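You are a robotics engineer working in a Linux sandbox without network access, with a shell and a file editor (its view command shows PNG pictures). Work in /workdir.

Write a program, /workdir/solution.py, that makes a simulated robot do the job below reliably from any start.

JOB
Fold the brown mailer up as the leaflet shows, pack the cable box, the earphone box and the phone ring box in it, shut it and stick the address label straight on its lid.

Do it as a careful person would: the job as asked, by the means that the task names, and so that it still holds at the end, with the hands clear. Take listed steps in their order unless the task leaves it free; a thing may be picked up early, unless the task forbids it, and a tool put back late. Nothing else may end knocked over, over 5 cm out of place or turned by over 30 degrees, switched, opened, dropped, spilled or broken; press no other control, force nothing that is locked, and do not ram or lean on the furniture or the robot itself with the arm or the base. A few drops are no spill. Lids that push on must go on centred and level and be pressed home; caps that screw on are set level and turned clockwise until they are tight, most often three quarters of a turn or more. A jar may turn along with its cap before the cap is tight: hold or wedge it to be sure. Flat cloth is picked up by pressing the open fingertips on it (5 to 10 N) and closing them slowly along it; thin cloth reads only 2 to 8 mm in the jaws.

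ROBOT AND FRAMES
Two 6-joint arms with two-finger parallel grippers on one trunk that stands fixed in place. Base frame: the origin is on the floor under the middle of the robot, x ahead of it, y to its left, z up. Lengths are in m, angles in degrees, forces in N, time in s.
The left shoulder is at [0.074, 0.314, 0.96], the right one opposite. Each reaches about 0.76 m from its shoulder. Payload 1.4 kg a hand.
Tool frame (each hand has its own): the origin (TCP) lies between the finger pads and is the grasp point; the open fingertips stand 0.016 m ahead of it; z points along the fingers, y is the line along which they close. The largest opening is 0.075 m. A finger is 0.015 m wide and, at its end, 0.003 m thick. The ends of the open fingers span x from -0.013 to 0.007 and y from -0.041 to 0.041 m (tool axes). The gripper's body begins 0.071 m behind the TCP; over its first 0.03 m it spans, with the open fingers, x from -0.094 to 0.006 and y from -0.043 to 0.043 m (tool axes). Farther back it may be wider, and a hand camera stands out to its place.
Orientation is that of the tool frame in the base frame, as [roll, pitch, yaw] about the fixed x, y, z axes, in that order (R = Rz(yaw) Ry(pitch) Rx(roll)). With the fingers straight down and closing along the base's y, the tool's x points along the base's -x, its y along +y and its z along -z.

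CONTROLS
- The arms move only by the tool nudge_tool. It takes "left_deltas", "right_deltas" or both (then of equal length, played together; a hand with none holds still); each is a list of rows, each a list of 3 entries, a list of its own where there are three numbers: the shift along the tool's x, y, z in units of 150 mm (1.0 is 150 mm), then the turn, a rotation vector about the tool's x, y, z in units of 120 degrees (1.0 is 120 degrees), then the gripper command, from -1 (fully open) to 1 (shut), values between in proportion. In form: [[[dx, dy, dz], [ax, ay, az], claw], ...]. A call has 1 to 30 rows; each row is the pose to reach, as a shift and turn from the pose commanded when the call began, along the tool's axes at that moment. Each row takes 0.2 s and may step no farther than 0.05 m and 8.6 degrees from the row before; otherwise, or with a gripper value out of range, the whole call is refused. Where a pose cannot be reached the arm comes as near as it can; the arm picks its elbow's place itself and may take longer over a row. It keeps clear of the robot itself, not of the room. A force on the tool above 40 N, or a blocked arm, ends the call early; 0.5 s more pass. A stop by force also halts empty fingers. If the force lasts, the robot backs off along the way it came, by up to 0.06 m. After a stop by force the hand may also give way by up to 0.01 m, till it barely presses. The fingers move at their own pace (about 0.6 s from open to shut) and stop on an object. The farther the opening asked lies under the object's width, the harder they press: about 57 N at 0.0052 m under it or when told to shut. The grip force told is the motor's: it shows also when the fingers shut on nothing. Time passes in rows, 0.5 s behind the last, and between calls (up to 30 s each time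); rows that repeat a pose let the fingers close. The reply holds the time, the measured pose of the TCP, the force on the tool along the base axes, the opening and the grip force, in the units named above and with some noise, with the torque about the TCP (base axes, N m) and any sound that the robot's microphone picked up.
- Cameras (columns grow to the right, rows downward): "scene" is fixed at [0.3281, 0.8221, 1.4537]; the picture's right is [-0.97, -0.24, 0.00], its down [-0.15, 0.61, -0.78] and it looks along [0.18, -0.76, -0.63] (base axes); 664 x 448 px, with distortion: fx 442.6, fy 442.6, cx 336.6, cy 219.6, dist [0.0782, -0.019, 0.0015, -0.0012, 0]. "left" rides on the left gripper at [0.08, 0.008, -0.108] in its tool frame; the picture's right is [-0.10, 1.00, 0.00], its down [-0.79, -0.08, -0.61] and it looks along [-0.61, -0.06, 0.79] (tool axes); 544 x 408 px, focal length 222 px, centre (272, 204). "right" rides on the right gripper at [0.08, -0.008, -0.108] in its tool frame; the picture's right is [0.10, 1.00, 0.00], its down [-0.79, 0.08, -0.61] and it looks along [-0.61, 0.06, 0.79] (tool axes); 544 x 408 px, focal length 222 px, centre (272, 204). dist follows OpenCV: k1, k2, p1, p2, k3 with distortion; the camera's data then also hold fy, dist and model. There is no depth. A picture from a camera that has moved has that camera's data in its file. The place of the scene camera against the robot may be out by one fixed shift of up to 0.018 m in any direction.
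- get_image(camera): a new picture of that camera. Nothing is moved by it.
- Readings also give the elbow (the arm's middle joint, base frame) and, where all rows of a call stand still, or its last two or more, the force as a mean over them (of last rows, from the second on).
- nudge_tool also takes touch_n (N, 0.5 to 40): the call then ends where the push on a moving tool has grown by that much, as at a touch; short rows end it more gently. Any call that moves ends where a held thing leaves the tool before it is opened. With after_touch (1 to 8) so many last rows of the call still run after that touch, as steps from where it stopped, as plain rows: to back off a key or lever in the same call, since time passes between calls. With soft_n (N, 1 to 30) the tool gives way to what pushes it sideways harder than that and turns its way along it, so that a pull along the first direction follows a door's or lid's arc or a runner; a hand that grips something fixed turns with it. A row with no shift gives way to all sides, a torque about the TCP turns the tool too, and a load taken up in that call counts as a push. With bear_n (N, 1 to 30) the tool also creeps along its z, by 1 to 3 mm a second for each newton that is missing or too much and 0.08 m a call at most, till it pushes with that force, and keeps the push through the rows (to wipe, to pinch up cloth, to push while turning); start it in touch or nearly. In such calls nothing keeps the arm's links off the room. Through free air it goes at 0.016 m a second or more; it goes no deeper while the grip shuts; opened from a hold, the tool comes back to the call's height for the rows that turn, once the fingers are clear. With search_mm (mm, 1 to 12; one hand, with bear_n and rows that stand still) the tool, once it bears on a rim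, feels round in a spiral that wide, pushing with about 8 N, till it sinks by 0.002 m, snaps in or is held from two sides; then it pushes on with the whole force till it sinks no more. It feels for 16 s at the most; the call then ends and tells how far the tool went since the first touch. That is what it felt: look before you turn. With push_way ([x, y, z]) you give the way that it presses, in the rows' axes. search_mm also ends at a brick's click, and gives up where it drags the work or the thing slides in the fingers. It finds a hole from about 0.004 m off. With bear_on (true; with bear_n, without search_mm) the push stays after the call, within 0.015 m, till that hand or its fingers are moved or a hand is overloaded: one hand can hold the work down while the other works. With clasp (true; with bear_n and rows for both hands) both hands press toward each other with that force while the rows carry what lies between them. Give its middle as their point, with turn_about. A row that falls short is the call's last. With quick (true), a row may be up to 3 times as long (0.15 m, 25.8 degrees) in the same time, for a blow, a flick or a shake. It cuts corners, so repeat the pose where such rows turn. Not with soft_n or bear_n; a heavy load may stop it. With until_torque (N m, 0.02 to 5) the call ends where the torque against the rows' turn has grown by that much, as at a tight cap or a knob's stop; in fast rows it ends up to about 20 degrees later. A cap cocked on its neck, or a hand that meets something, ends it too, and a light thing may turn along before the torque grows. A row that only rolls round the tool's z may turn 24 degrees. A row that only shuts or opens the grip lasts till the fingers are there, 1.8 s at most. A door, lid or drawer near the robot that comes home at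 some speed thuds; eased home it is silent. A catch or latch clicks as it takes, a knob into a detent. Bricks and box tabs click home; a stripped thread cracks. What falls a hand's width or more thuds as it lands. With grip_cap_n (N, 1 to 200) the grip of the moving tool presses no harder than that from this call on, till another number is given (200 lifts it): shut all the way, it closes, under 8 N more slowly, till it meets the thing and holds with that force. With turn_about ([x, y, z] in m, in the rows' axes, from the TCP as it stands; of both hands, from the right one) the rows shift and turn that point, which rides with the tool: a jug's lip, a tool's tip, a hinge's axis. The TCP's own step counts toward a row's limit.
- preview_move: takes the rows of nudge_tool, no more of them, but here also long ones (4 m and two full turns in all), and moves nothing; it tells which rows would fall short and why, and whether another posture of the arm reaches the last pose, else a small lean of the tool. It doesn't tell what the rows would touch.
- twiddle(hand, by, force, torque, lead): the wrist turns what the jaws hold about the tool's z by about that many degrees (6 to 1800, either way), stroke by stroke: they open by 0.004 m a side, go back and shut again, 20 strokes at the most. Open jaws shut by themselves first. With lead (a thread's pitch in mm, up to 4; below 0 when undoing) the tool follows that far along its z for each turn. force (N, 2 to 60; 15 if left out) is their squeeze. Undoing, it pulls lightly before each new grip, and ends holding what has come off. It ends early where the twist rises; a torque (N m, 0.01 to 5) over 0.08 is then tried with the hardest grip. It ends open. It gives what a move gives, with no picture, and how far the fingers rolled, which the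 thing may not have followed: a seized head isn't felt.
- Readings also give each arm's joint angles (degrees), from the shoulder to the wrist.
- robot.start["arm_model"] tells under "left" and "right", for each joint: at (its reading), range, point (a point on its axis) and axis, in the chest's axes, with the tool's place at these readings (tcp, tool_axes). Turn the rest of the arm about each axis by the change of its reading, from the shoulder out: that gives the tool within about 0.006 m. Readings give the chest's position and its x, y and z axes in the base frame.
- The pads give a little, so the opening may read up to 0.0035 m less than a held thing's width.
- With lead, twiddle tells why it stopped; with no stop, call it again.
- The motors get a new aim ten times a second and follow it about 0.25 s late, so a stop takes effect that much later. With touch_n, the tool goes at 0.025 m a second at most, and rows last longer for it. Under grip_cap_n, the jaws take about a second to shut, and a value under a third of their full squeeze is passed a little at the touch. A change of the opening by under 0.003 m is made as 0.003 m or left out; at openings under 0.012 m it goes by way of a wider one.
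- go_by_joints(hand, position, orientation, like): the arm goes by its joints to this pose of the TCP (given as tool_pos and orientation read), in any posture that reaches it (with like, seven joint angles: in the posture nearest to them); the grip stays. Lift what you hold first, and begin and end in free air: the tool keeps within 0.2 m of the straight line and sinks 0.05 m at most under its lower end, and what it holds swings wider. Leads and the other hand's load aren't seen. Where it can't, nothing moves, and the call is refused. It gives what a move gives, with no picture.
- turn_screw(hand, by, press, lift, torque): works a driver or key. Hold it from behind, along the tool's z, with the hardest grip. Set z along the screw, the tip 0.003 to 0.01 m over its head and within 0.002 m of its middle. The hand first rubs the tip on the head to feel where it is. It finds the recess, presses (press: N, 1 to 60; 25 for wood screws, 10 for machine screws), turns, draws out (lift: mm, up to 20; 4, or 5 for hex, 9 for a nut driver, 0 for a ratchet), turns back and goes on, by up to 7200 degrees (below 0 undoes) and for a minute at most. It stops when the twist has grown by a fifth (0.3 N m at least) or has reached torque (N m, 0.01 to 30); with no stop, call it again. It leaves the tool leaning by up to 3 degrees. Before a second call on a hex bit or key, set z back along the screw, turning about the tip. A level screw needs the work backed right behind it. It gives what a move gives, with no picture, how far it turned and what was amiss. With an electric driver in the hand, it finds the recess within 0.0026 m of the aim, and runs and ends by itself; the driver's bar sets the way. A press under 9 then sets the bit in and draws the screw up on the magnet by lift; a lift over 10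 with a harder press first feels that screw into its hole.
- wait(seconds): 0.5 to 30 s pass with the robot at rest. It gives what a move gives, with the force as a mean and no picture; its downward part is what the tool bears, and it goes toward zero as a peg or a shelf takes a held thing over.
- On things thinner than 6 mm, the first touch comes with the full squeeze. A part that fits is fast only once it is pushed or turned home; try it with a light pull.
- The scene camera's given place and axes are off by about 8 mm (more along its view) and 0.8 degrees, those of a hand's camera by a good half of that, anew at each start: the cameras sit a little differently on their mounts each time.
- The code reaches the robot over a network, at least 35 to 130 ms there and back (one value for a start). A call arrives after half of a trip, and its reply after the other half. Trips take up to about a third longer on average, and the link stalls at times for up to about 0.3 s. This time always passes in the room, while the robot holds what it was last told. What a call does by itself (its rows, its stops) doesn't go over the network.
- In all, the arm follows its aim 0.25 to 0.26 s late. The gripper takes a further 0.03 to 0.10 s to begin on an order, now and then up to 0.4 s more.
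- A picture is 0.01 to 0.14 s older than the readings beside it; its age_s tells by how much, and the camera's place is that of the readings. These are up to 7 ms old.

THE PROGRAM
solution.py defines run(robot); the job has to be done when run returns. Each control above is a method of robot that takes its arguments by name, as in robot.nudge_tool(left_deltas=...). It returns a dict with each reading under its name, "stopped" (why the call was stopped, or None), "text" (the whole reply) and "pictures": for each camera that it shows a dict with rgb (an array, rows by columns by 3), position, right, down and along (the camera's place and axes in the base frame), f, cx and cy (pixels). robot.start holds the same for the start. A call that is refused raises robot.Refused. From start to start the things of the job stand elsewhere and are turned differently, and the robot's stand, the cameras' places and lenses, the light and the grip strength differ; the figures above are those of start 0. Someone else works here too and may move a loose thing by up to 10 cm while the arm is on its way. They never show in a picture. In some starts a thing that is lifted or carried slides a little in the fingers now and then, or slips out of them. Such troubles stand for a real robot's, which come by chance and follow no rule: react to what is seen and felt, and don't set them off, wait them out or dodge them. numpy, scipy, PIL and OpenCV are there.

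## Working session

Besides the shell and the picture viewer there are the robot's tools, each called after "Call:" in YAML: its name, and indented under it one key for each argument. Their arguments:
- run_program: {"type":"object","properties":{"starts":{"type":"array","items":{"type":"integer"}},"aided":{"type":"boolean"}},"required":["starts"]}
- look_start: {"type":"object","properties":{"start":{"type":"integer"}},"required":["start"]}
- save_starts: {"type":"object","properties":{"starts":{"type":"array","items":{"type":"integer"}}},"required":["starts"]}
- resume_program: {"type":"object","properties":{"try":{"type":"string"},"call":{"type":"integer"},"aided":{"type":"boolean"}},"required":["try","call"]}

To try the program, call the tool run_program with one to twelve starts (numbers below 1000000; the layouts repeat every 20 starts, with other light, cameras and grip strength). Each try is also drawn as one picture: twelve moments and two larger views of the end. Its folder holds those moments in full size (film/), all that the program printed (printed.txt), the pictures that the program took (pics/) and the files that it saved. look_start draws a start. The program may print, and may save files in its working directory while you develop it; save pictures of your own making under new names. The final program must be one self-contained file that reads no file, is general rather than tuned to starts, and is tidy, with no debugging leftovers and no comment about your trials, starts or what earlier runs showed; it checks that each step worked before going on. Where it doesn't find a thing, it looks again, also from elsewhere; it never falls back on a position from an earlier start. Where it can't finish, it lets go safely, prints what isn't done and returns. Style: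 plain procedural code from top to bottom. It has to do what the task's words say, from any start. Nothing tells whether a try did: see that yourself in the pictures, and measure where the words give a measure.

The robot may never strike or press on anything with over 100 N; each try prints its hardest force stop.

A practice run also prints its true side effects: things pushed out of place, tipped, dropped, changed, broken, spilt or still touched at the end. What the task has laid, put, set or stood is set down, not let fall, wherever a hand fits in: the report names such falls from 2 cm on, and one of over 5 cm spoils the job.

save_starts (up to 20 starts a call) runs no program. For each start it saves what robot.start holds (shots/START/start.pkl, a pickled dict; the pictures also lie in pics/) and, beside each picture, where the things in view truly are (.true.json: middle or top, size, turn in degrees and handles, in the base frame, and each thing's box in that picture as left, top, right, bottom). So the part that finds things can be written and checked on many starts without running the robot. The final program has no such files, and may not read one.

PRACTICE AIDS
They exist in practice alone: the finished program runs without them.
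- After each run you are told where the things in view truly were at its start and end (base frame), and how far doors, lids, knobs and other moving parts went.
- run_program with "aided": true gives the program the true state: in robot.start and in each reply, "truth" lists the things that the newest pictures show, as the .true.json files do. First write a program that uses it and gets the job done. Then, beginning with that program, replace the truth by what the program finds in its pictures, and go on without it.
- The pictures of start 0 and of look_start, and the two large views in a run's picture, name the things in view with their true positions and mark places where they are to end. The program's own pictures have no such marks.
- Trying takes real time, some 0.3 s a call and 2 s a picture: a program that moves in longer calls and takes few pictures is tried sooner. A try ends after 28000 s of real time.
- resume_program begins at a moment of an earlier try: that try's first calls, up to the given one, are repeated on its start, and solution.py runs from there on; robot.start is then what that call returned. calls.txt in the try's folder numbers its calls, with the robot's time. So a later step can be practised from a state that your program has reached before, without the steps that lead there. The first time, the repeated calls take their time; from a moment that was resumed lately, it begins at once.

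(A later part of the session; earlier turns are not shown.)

```bash
cd /workdir && cat steps.py
```

```text
from lib import *
X,Y,Z=np.eye(3)
def pin(h,x,y,R,N,F=(0,0),Mz=0,w=0,high=90):
    """press the fingertips on the card"""
    p=np.array([x,y,3.]); go(h,W(h,p+high*Z-50*R[:,2]*[1,1,0],R,w),W(h,p+12*Z,R),step=40); a=at(h)-p; go(h,W(h,p,R,F=-3*Z),step=4)
    b=at(h)-p; p=at(h); go(h,W(h,p,R,F=(*F,-N),M=Mz*Z),step=12); rep(h,'pin %s %s'%(a.round(),b.round()))
def slide(h,x,y,turn):
    p,R=at(h),ori(h); c0,R0,y0=S.c,S.Rm,yaw(); c1=np.array([x,y,.75]); way=(c1-c0)*1000+(rot(Z,turn)-R0)@p; path=[W(h,p,R,F=-7*Z)]
    for t in np.linspace(0,1,6)[1:]:
        S.c=c0+t*(c1-c0); S.Rm=rot(Z,y0+t*(turn-y0)); path.append(W(h,p,R,F=-7*Z+4*S.Rm.T@way/(np.linalg.norm(way)+3)))
    go(h,*path,step=12); p=at(h); go(h,W(h,p,ori(h),F=-12*Z),step=12); rep(h,'slid')
def unpin(h,up=80):
    p,R=at(h),ori(h); go(h,W(h,p+3*Z,R),W(h,p+up*Z-50*R[:,2]*[1,1,0],R),step=25)
def yaw(): return np.degrees(np.arctan2(S.Rm[1,0],S.Rm[0,0]))
def drag(x,y,turn):
    R={h:mori(45*SG[h],20,0) for h in H}; p={h:np.array([100.*SG[h],10,3]) for h in H}
    move(**{h:[W(h,p[h]+90*Z,R[h],0),W(h,p[h]+12*Z,R[h])] for h in H},step=40)
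    move(**{h:[W(h,p[h],R[h],F=-8*Z)] for h in H},step=4); p={h:at(h) for h in H}
    c0,R0,y0=S.c,S.Rm,yaw(); c1=np.array([x,y,.75]); path={h:[] for h in H}
    way={h:(c1-c0)*1000+(rot(Z,turn)-R0)@p[h] for h in H}
    for t in np.linspace(0,1,6)[1:]:
        S.c=c0+t*(c1-c0); S.Rm=rot(Z,y0+t*(turn-y0))
        for h in H: path[h].append(W(h,p[h],R[h],F=-8*Z+4.5*S.Rm.T@way[h]/(np.linalg.norm(way[h])+3)))
    move(**path,step=12); rep('left'); rep('right'); move(**{h:[W(h,at(h)+3*Z,R[h]),W(h,at(h)+90*Z,R[h])] for h in H},step=25); park(*H); look(); rep('right','dragged')
def catch(h,edge,inw,R,w,tip,pre,gap=7):
    """plant the tip outside an edge and load it against the edge; returns the table's level"""
    edge=np.array([*edge,0.]); inw=np.array([*inw,0.]); p=edge-gap*inw
    go(h,W(h,p+70*Z,R,w,tip),W(h,p+9*Z,R,w,tip),step=40); go(h,W(h,p-4*Z,R,w,tip),step=4); edge[2]=at(h,tip)[2] if not D.dry else 3
    C=compliance(h,edge,R,tip); go(h,W(h,edge,R,w,tip,inw*pre-Z*(C[2]@inw*pre+3)/C[2,2]),step=8); rep(h,'catch',tip)
    return edge[2]
def spring(a): return np.clip(np.minimum(a,20+.23*(a-20)),0,40)
def square(): calibrate(D.key); park(*H); look(); drag(.335,-.04,-90); print(S.c)
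def hold(h,spots,N,F,path,states,Mz=0,ww=0,high=90,heads=(0,45,90)):
    """pin the card at one of the spots, clear of the other hand's path and of the card's states"""
    others=shapes(OTHER[h],path,ww); states=[frames(**{**S.a,**a}) for a in states]
    skip=[n for n in box.PAN if all(F_[n][0][2,2]>.98 and abs(F_[n][1][2])<8 for F_ in states)]
    R=lambda o:mori(o[1]*SG[h],o[2],o[3]*SG[h])
    o=best([o for o in itertools.product(spots,heads,(5,15,25,35),(0,-15,15,30)) if o[3]==0 or o[0][2:]==(0,)],lambda o:room(h,W(h,(*o[0][:2],3),R(o),F=(*F,-N)),(*o[0],75)[2],others,states,skip),'pin')
    pin(h,*o[0][:2],R(o),N,F,Mz,(*o[0],75)[2],high)
def chain(a): return dict(bw=a,lid=min(9,.55*a),tuck=0)
def tuckarc(a,R,w,pre,t,dz=0,x=72.5,z=1.5):
    p=on('tuck',x,228,z,**chain(a)); r=p-[x,51.5,1.5]
    return W('right',p+dz*Z,R,w,fA(w),-pre*X+t*np.cross(X,r)/np.linalg.norm(r))
def backarc(a,f): return touch('right','tuck',(45,228),chain(a) if f else dict(bw=a),mori(0,np.clip(20-a/5,-5,20),50),f,side=-f*X)
def tucklift(pre=5.5):
    h='right'; w=60; A=fA(w); p0=best((10,15,20,25,30),lambda p:room(h,tuckarc(0,mori(0,p,8),w,pre,0),w)[:1]+[60-p]); R=lambda a:mori(0,p0+min(a,22),8); angs=range(5,31,5)
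    hold('left',[(-45,38)],30,(pre/2,0),[tuckarc(a,R(a),w,pre,.5) for a in(0,30)],[chain(30)],-.5,60,heads=(0,))
    z0=catch(h,(72.5,228),(-1,0),R(0),w,A,pre); go(h,tuckarc(0,R(0),w,pre,0,z0-1.5),step=5)
    go(h,*[tuckarc(a,R(a),w,pre,.5,z0-1.5) for a in angs],step=25); rest(10); snap('scene'); rep(h,'up',A)
    go(h,tuckarc(30,R(30),w,-5,0)); unpin('left'); look('scene','right',bw=15); rep(h,'off',A)
def tuckpush():
    h='right'; a0=S.a['bw']; p=on('tuck',0,228,**S.a)*[1,1,0]+2*Z; R=mori(0,20-a0/5,50); go(h,W(h,p+[100,0,70],R,0))
    hold('left',[(-65,0,55)],24,(0,1),[backarc(a,1) for a in(50,78)],[chain(80)])
    go(h,W(h,p+[88,0,0],R),W(h,p+[48,0,0],R),step=12); rep(h,'in')
    go(h,*[backarc(a,1) for a in np.linspace(a0+12,78,6)],step=25); rest(10); snap('scene'); rep(h,'held')
    go(h,*[backarc(a,0) for a in(60,45,28)],step=40); unpin('left'); look('scene','right',bw=48); rep(h,'off')
def backfold():
    h='right'; hold('left',[(-175,10),(-190,10)],22,(0,1),[backarc(136,1)],[chain(a) for a in(90,110,125,137)],.1,heads=(90,))
    go(h,*[backarc(a,1) for a in np.linspace(S.a['bw'],136,7)],step=30); rest(15); snap('scene'); rep(h,'held')
    go(h,*[backarc(a,0) for a in(115,90,62)],step=40); go(h,W(h,at(h)+[70,0,0],ori(h))); look('scene','right',bw=78); rep(h,'off')
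def backpress():
    h='right'; R=mori(30,0,30); hold('left',[(-175,0),(-190,0)],24,(0,0),[backarc(130,1),wallhold(h)],[chain(a) for a in(90,110,125,137,155)],0,heads=(90,))
    S.a['fw']=65; wallfree(h); look('scene','right',fw=55); rep(h,'free'); a0=S.a['bw']-10
    down=[touch(h,n,(30,v),dict(bw=a),R,f,side=.4*f*rot(X,a)@-Y) for n,v,a,f in(('tuck',228,128,1),('lid',180,129,1),('lid',135,130,1.2),('bw',90,131,2))]
    p=on('tuck',45,228,bw=a0); go(h,W(h,(160,20,170),mori(0,15,40),0),W(h,p+[70,8,0],mori(0,10,50)),backarc(a0,0))
    go(h,*[backarc(a,1) for a in np.linspace(a0+12,120,5)],step=30); go(h,*down,step=15)
    go(h,*[touch(h,'bw',(30,96),dict(bw=a),R,f) for a,f in((140,6),(150,14),(156,22))],step=8); rest(3); snap('scene'); rep(h,'pressed'); rest(22); snap('scene'); rep(h,'held')
    go(h,*down[::-1],*[backarc(a,0) for a in(115,95,80)],step=25); go(h,W(h,at(h)+[80,0,0],ori(h))); look('scene','right',bw=95); rep(h,'off')
def touch(h,n,xy,a,R,f,w=0,tip=TIP,gap=0,flat=0,side=0,face=1):
    """command that lays the fingers against the outside of panel n at angles a and pushes with f"""
    Rn,t=frames(**{**S.a,**a})[n]; away=-face*Rn[:,2]*[1,1,1-flat]; away/=np.linalg.norm(away)
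    p=Rn@(*xy,0)+t+np.arange(50)[:,None]*away; P=box.fingers(w); P=P[P[:,1]*tip[1]>=0]
    Q=(p[:,None]+(P-tip)@R.T-t)@Rn; k=np.argmin(((face*(Q[...,2]-1.5)>-1.5)&(box.outside(Q,n)<0)).any(1))
    return W(h,p[k]+gap*away,R,w,tip,face*f*Rn[:,2]+side)

def rock():
    h='right'; unpin('left'); park('left'); a0=S.a['bw']+.7*S.a['lid']; R=lambda a:mori(0,np.interp(a,(35,85),(28,14)),0)
    def arc(a,v,gap=0):
        wp=touch(h,'tuck',(0,v),dict(bw=a,lid=0),R(a),0,60,gap=gap,face=-1); check(a,h,wp,60,rock=a0-a); return wp
    go(h,W(h,(120,-20,225),mori(0,14,25),60),arc(a0+8,262,35),arc(a0+8,243,5))
    go(h,*[arc(a,np.interp(a,(30,a0),(220,240))) for a in np.linspace(a0,30,6)],step=12)
    snap('scene'); rep(h,'rocked'); go(h,W(h,at(h)+[40,0,110],R(30)),W(h,(150,0,250),mori(60,20,0))); look('scene','right',rock=75); rep(h,'over')
def wallhold(h,w=0,F=(0,0,0),back=0,**a):
    """hand on the front wall, near its own end"""
    s=SG[h]; p,R=held('fw',50*s,-96,-90+38*s,s,**{**S.a,**a}); wp=W(h,p-back*R[:,2],R,w,GP,F); check(a,h,wp,w,**a); return wp
def wallgrip(h):
    go(h,wallhold(h,50,back=75),wallhold(h,50),step=25); go(h,*[wallhold(h,0)]*3); rep(h,'grip',GP)
def wallfree(h): go(h,*[wallhold(h,40)]*2,wallhold(h,40,back=75),step=20)
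def frontfold():
    h='right'; wallgrip(h)
    go(h,wallhold(h,rock=58),step=15); c0,c1=S.c,np.array([.385,S.c[1],.75]); y0=yaw()
    for r,f,t in((50,14,0),(40,32,.1),(30,48,.35),(20,64,.6),(10,80,.85),(0,100,1)):
        S.c=c0+t*(c1-c0); S.Rm=rot(Z,y0+t*(-90-y0)); go(h,wallhold(h,F=-1.5*Z,rock=r,fw=f),step=12)
    S.a.update(rock=0,fw=100); rest(3); c=S.c; look('scene','right'); rep(h,'down %s'%(S.c-c),GP)
def frontpush():
    h='right'; R=mori(90,20,-20)
    def arc(a,f,gap=0):
        wp=touch(h,'fw',(10,-92),dict(fw=a),R,f,gap=gap); check(a,h,wp,0,fw=a); return wp
    a0=S.a['fw']; go(h,W(h,(170,-30,180),mori(45,15,20)),W(h,(10,-115,85),R,0),arc(a0,0,14),step=15)
    go(h,*[arc(a,3+a/45) for a in np.linspace(a0+10,135,7)],step=10)
    rest(10); snap('scene'); rep(h,'held'); go(h,*[arc(a,0) for a in(115,90,60)],step=15); go(h,W(h,at(h)+70*Z,R)); unpin('left'); park('left'); look(fw=89); rep(h,'off')
def ear(h,end):
    s=SG[h]; n=h[0]+end+'e'; y=75 if end=='b' else -75
    T=np.array([(-44,0,5,48),(0,0,8,48),(45,10,32,45),(90,28,32,45),(130,15,38,42),(160,0,38,40)] if end=='b' else [(0,-30,15,30),(45,-18,28,33),(90,0,30,32)])
    def R(a): head,pitch,lean=[np.interp(a,T[:,0],c) for c in T.T[1:]]; return mori(-s*head,pitch,s*lean)
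    def arc(a,f,gap=0):
        wp=touch(h,n,(116*s,y),{n:a},R(a),f,gap=gap); check((n,a),h,wp,0,**{n:a}); return wp
    a0=S.a[n]; wp=arc(a0,0,12); p=S.Rm.T@((wp[3][0]-S.c)*1000+wp[3][1]@TIP)
    go(h,W(h,p+[75*s,0,70],R(a0),0),wp,step=25)
    go(h,*[arc(a,np.interp(a,(90,160),(2,4))) for a in np.linspace(a0+10,166,12)],step=12); snap('scene',h); rep(h,n); rest(10)
    go(h,*[arc(a,0) for a in(130,100,75)],step=15); p=at(h); go(h,W(h,p+[45*s,-15,70],ori(h))); S.a[n]=92; snap('scene',h); rep(h,'off')
def nudge(h):
    s=SG[h]; R=mori(0,10,50*s)
    def arc(a,gap=0):
        wp=touch(h,h[0]+'wing',(103*s,178),dict(bw=a),R,.5*(gap==0),gap=gap); check(a,h,wp,0,bw=a); return wp
    p=on(h[0]+'wing',103*s,178,bw=60); go(h,W(h,(170*s,0,130),R),W(h,p+[65*s,0,10],R),arc(60),*[arc(a) for a in(75,88,100)],step=20)
    go(h,arc(90),arc(78),step=12); go(h,W(h,at(h)+[70*s,0,20],R)); snap('scene'); rep(h,'nudged')
def ears(h):
    o=OTHER[h]; S.watch=(); look(); wallgrip(o)
    if h=='right': wallfree(h)
    f=82 if h=='left' else 90; go(o,wallhold(o,F=-2*Z,fw=f)); look('scene',fw=f); ear(h,'b'); look('scene',h); ear(h,'f')
def crease(h):
    o=OTHER[h]; s=SG[h]; n=h[0]+'ow'; park(h); f=82 if h=='left' else 90
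    go(o,*[wallhold(o,F=-1.5*Z,roll=k*s,fw=f,**{n:k}) for k in(10,20,30,40)],step=12); rest(10); snap('scene'); rep(o,'rolled',GP)
    go(o,*[wallhold(o,F=-2*Z,roll=k*s,fw=f if k else 91,**{n:22}) for k in(28,15,0)],step=15); look('scene',h,fw=90,**{n:22}); rep(o,'level',GP)
def carry(o,x,y):
    go(o,wallhold(o,up=6)); S.c=np.array([x,y,.75]); S.Rm=rot(Z,-90); go(o,wallhold(o,up=6),wallhold(o,F=-2*Z),step=15); look('scene',OTHER[o]); rep(o,'carried',GP)
def sidelift(h):
    if h=='right': carry('left',.385,.03)
    s=SG[h]; n=h[0]; a0=S.a[n+'ow']; R=lambda a:mori(0,np.interp(a,(20,70),(10,33)),s*np.interp(a,(20,90),(48,20))); inner=fB if s>0 else fA
    def arc(a,f,w):
        wp=touch(h,n+'iw',(187*s,-8),{n+'ow':a},R(a),f,w,inner(w)); check(a,h,wp,w,**{n+'ow':a}); return wp
    p=on(n+'iw',187*s,-8,**S.a); go(h,W(h,p+[42*s,0,90],R(a0),0),W(h,(p[0]+42*s,-8,max(p[2]-22,6)),R(a0)),W(h,(p[0],-8,max(p[2]-22,6)),R(a0)),step=25)
    go(h,*[arc(a,1,0) for a in np.linspace(a0+8,55,4)],*[arc(a,1,w) for a,w in((61,14),(67,25),(73,36),(78,46),(83,56),(88,66))],step=15); S.a[n+'ow']=88; snap('scene',h); rep(h,'up',inner(66))
def sideroll(h):
    s=SG[h]; n=h[0]; o=OTHER[h]; inner=fB if s>0 else fA; S.watch=(n+'ow',n+'wt',n+'iw','bw','fw',n+'be',n+'fe')
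    w=66; path=[]
    for b in(10,25,40,60,80,95):
        a={n+'ow':90,n+'wt':b*.7,n+'iw':b*.3}
        wp=touch(h,n+'iw',(187*s,-5),a,mori(0,33,s*np.interp(b,(20,90),(20,10))),2.5,w,inner(w)); check((b,w),h,wp,w,**a); path.append(wp)
    go(h,*path,step=10)
    snap('scene',o); rep(h,b,inner(w))
    wps=[W(h,(x*s,-5,z),mori(0,33,s*np.interp(z,(40,55),(0,10))),w,inner(w),(-s,0,-fz)) for x,z,w,fz in((55,55,38,4),(62,48,29,5),(63,36,28,5),(62,22,29,4),(62,16,29,3))]
    go(h,*[wp for wp in wps for _ in(0,1)],step=6); snap('scene'); rep(h,'under',inner(29)); R=mori(0,33,0)
    go(h,*[W(h,((90-w/2)*s,-5,z),R,w,F=f*Z) for w,z,f in((22,17,-1),(16,19,0),(0,22,0)) for _ in(0,1)]); snap('scene'); rep(h,'near')
    p=np.array([85*s,-5,22]); go(h,*[W(h,p,R,0)]*2); snap('scene'); rep(h,'pinch')
    if not D.dry and not 6<S.read[h+'_gripper_width']*1000<13: raise Trouble('no double wall')
    for f in(0,20):
        go(h,W(h,p,R,F=-f*Z),step=6,grip_cap_n=7); snap('scene'); rep(h,(f,S.read[h+'_finger_force']))
    p=at(h); go(h,W(h,p,R),W(h,p,R,40),W(h,p,R,40),grip_cap_n=200); snap('scene',h,o); rep(h,'opened'); S.a.update({n+'ow':90,n+'wt':90,n+'iw':90}); S.watch=()
    if not D.dry and S.truth[n+'ow']['now']<86: raise Trouble('not locked')
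def step(f,*a):
    g=lambda:f(*a); g.__name__=' '.join([f.__name__,*a]); return g
def side(h): return [step(f,h) for f in(ears,crease,sidelift,sideroll,toppress)]
def letgo(): unpin('left'); park('left'); look()
def toppress(h):
    s=SG[h]; n=h[0]; o=OTHER[h]; S.watch=(n+'ow',n+'wt',n+'iw','bw','fw',n+'be',n+'fe')
    go(h,W(h,(80*s,-15,90),mori(0,28,10*s),40)); look('scene',h,o)
    R=mori(0,25,45*s); go(h,W(h,(76*s,-10,75),R,0))
    for f in(3,8):
        go(h,W(h,(76*s,-10,54),R,0,F=(0,0,-f)),step=6); rest(1); snap('scene'); rep(h,f)
    go(h,W(h,(90*s,-10,90),R,0)); snap('scene',o,h); rep(h,'off')

def pick(name):
    h='left'; R=mori(0,28,0); p=np.array([0,3,10.])
    def frame(y): S.Rm=rot(Z,y); return [min(room(h,W(h,(0,3,z),R),62)[:2]) for z in(9,100)]
    for _ in range(4):
        t=S.truth[name]; S.c=np.array(t['centre'][:2]+[.75]); wd=t['size'][1]*1000; frame(best((t['yaw']-90,t['yaw']+90),frame,'pick'))
        high=W(h,p+30*Z-70*R[:,2],R,None); go(h,high[:2]+(wd+22,high[3]),step=40); go(h,W(h,p+30*Z,R),step=20); snap(h)
        if np.linalg.norm(np.array(S.truth[name]['centre'])-t['centre'])>.003: go(h,high); continue
        go(h,W(h,p,R),step=8); go(h,*[W(h,p,R,0)]*2,grip_cap_n=12); low=at(h)[2]; go(h,W(h,p+30*Z,R),high,step=25); snap(h,'scene'); rep(h,'lifted')
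        if D.dry or S.read[h+'_gripper_width']>.03: return low,wd
def pack(name,x,lean):
    h='left'; S.watch=('bw','fw')
    if name=='cable box': wallfree(h); park(*H); look()
    home=S.c,S.Rm; low,wd=pick(name); S.c,S.Rm=home; R=mori(0,28,lean); p=np.array([x,7,low+abs(lean)/3]); u=np.array([np.tan(np.radians(lean)),0,1])
    go(h,W(h,(-230,-30,130),mori(0,20,0)),W(h,(x,-30,125),R),step=40); look('scene',h)
    go(h,W(h,p+70*u-10*Y,R),step=20); go(h,W(h,p+12*u,R),W(h,p,R),step=10); snap(h); rep(h,'down')
    go(h,*[W(h,p,R,wd+6)]*2,W(h,p+20*u,R),W(h,p+110*u-35*Y,R),step=20,grip_cap_n=200); look('scene',h); t=S.truth[name]
    print('  placed',S.Rm.T@(np.array(t['centre'])-S.c)*1000,t['yaw']-yaw(),t['tilt']); rep(h,'off'); go(h,W(h,(-230,-30,130),mori(0,20,0)),step=40)
def lidpose(h,z=1.5,v=152): return on('lid',61*SG[h],v,z,**S.a),mori(90*SG[h],65,0)
def swing(h,n,arc,a,end,f,fmax,tip,by):
    """fold panel n to the end angle; the push follows how far the finger trails, and the other hand pushes back"""
    par,p0,ax,_=box.PAN[n]; Rp,t=frames(**S.a)[par]; hinge=Rp@(*p0,1.5)+t; ax=Rp@(*ax,0); now=a; o=OTHER[h]; g,Rg=at(o),ori(o)
    for _ in range(20):
        a=min(a+by,max(now+2*by,a),end); wp=arc(a,f); p=S.Rm.T@((wp[3][0]-S.c)*1000+wp[3][1]@tip); F=-.7*f*frames(**{**S.a,n:a})[n][0][:,2]*[1,1,0]
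        move(**{h:[wp],o:[W(o,g,Rg,F=F,M=np.cross(p-g,F)/1000)]},step=12)
        u,v=np.cross(ax,p-hinge),np.cross(ax,g+Rg@ori(o).T@(at(h,tip)-at(o))-hinge); lag=np.arctan2(np.cross(v,u)@ax,u@v); now=a-np.degrees(lag); r=np.linalg.norm(u)
        f=np.clip(f+(.6 if lag>0 else .1)*lag*r**3/(u@compliance(h,p,ori(h),tip)@u),0,fmax); snap('scene'); rep(h,'%d now %.0f f %.1f'%(a,now,f),tip)
        if a==end and now>end-15: break
    return W(o,g,Rg)
def lidgrip():
    h='left'; S.watch=('bw','lid','tuck','lwing','rwing'); look('scene',h); p,R=lidpose(h)
    go(h,W(h,(-200,20,140),mori(-60,40,0),50),W(h,p-95*R[:,2],R),step=30); go(h,W(h,p,R),step=15); go(h,*[W(h,p,R,0)]*3); look('scene',h); rep(h,'held')
def flap():
    h='right'; w=60; R=mori(90,45,0); tip=fB(w)
    def arc(a,f,gap=0):
        wp=touch(h,'tuck',(20,246),dict(tuck=a),R,f,w,tip,gap); check(a,h,wp,w,tuck=a); return wp
    go(h,W(h,(180,20,170),mori(60,30,0),w,tip),W(h,(160,78,195),R,w,tip),arc(0,0,16),step=30); go(h,arc(8,3),step=12)
    calm=swing(h,'tuck',arc,8,125,8,16,tip,17); p=on('lid',20,176,3,**S.a); check('pinch',h,W(h,p,R),6,tuck=178)
    move(right=[W(h,p+[0,0,w/8],R,w,F=-w/12*Z) for w in(45,45,30,30,18,18,0,0,0)],left=[calm],step=10); S.a['tuck']=175; snap('scene',h); rep(h,'pinched'); rest(10)
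    go(h,*[W(h,p,R,25)]*2,W(h,p+[5,-5,15],R,50),W(h,p+[15,-8,50],R,70),W(h,p+[130,-8,70],R),step=10); look('scene',h,tuck=103); rep(h,'off')
def wing(h):
    s=SG[h]; n=h[0]+'wing'; w=60; tip=(fB if s>0 else fA)(w); R=lambda a:mori(90*s,np.interp(a,(40,120),(52,76)),0)
    def arc(a,f,gap=0):
        wp=touch(h,n,(112*s,158),{n:a},R(a),f,w,tip,gap); check(a,h,wp,w,**{n:a}); return wp
    if h=='left': p,Rg=at(h),ori(h); go(h,*[W(h,p,Rg,40)]*2,W(h,p-100*Rg[:,2],Rg),step=20); look('scene',h)
    go(h,W(h,(170*s,75,135),R(0),w,tip),arc(0,0,12),step=30); calm=swing(h,n,arc,0,135,3.5,10,tip,23)
    p,R=lidpose(h,3,164 if h=='left' else 152); check('pinch',h,W(h,p,R),6,**{n:178})
    move(**{h:[W(h,p-[s*w/6,0,0],R,w) for w in(45,30,30,18,18,0,0,0)],OTHER[h]:[calm]},step=10); S.a[n]=175; look('scene',h); rep(h,'pinched')
def unpinch(h):
    p,R=at(h),ori(h); Rl=frames(**S.a)['lid'][0]; s=SG[h]
    go(h,*[W(h,p,R,25)]*2,W(h,p+Rl@[15*s,4,10],R,60),W(h,p+Rl@[75*s,25,10],R),step=10); S.a[h[0]+'wing']=103
def lidfold():
    h='left'; o='right'; unpinch(o); p,R=at(h),ori(h); hinge=on('lid',0,109.3,**S.a); a0=S.a['lid']; Ro=mori(58,62,0)
    def arc(a,f=0,c=1):
        T=rot(X,a-a0); q=hinge+T@(p-hinge); F=-.8*f*Y; M=min(a/20,1)*.25*X+(np.cross(hinge-q,-5*Z)*X+np.cross(on('tuck',0,240,**{**S.a,'lid':a,'tuck':112})-q,F))/1000
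        wp=W(h,q,T@R,F=F-5*Z,M=M); c and check(a,h,wp,6,lid=a); return wp
    def push(a,t,f,gap=0):
        wp=touch(o,'tuck',(0,np.interp(a,(52,67),(246,234))),dict(lid=a,tuck=t),Ro,f,gap=gap); check((a,t),o,wp,0,lid=a,tuck=t); return wp
    def reach(y): S.Rm=rot(Z,y); return [slack(h,*wp[:2]) for wp in(arc(51,0,0),arc(67,0,0),arc(67,6.5,0))]
    y0=yaw(); c0=S.c; c1=S.c=np.array([.40,c0[1],.75]); y1=best(range(-122,-80,3),reach,'yaw'); path=[]
    for a in(5,15,25,35,44,51): S.Rm=rot(Z,y0+(y1-y0)*a/51); S.c=c0+(c1-c0)*a/51; path.append(arc(a))
    go(h,*path,step=10); S.a['lid']=51; snap('scene'); rep(h,'folded'); go(o,W(o,(150,-70,130),mori(70,40,0),0),W(o,(35,-72,100),Ro),step=30); go(o,push(51,92,0,10),step=12)
    for a,t,f in((51,100,2),(51,110,4),(52,120,6),(56,120,6),(60,120,6.5),(64,118,6.5),(67,115,6.5)):
        move(left=[arc(a,f)],right=[push(a,t,f)],step=6); snap('scene'); rep(o,(a,t))
    move(left=[arc(67)],right=[push(67,100,0,12)],step=6); S.a.update(lid=67,tuck=102); look('scene',o); rep(h,'in')
def shut():
    h='right'; o='left'; R=mori(70,45,0)
    def top(a,f,gap=0,v=190):
        wp=touch(h,'lid',(5,v),dict(lid=a),R,f,gap=gap); check(a,h,wp,0,lid=a); return wp
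    a0=S.a['lid']; go(h,W(h,(20,-60,125),mori(65,55,0)),top(a0,0,20),top(a0,3.5),step=12); snap('scene'); rep(h,'on')
    p,Ro=at(o),ori(o); go(o,*[W(o,p,Ro,14)]*2,W(o,p-25*Ro[:,2],Ro),W(o,(-115,-5,90),rot(X,50)@mori(-90,55,0)),step=8); go(o,W(o,(-170,-5,120),mori(-80,35,0))); snap('scene',o); rep(h,'free')
    for a,f in((74,4),(80,4.5),(86,5),(90,7),(90,14)): go(h,top(a,f),step=6); snap('scene'); rep(h,(a,f))
    rest(3); go(h,top(90,0),W(h,at(h)+[30,0,80],R),step=10); rest(5); look(lid=90); rep(h,'off')
def packing(): return [step(lambda a=a:pack(*a)) for a in(('cable box',-46,10),('earphone box',45,-10),('phone ring box',-1,0))]
def flatgrip(az,t,cam=-1):
    b=rot(Z,az)@rot(Y,-t)@X; xt=cam*np.cross(Z,b); xt/=np.linalg.norm(xt); return np.array([xt,np.cross(-b,xt),-b]).T
def lab(tag):
    if D.dry: return
    t=S.truth['address label']; print('  label',tag,S.Rm.T@(np.array(t['centre'])-S.c)*1000,t['yaw'],t['tilt'],t['size'],t['foot_top_z'],'w',S.read['right_gripper_width'],'?'*(t['t']!=S.read['clock']))
def labelpick():
    h='right'; home=S.c,S.Rm; t=S.truth['address label']; S.c=np.array(t['centre'][:2]+[.75]); S.Rm=rot(Z,t['yaw']); R=flatgrip(-50,22); p=np.array([6,-30,75.]); b=-R[:,2]
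    go(h,W(h,p+70*b+50*Z,mori(40,35,0),30,GP),W(h,p+60*b,R,30,GP),step=35); snap(h); go(h,W(h,p+30*b,R,30,GP),step=15); snap(h); go(h,W(h,p,R,30,GP),step=10); snap(h,'scene'); lab('open'); rep(h,'',GP)
    go(h,*[W(h,p,R,0,GP)]*3); snap(h,'scene'); lab('shut')
    go(h,W(h,p+12*Z,R,0,GP),step=4); snap(h,'scene'); lab('up'); go(h,W(h,p+[0,-15,35],R,0,GP),step=6); snap(h,'scene'); lab('up'); rep(h,'',GP)
    go(h,W(h,p+[0,-30,80],R,0,GP),step=15); snap(h,'scene'); lab('off'); rep(h,'',GP); S.c,S.Rm=home
def labeltest0(): calibrate(D.key); park(*H); look()
def labeltest():
    h='right'; o='left'; R=flatgrip(-50,22); p=np.array([6,-30,6.])
    go(o,W(o,(-150,-30,60),mori(-80,40,0),0)); go(h,W(h,p+[120,0,130],R,0,GP),W(h,p+90*Z,R,0,GP),step=30); snap(h,o,'scene'); lab('over'); rep(h,'',GP)
```

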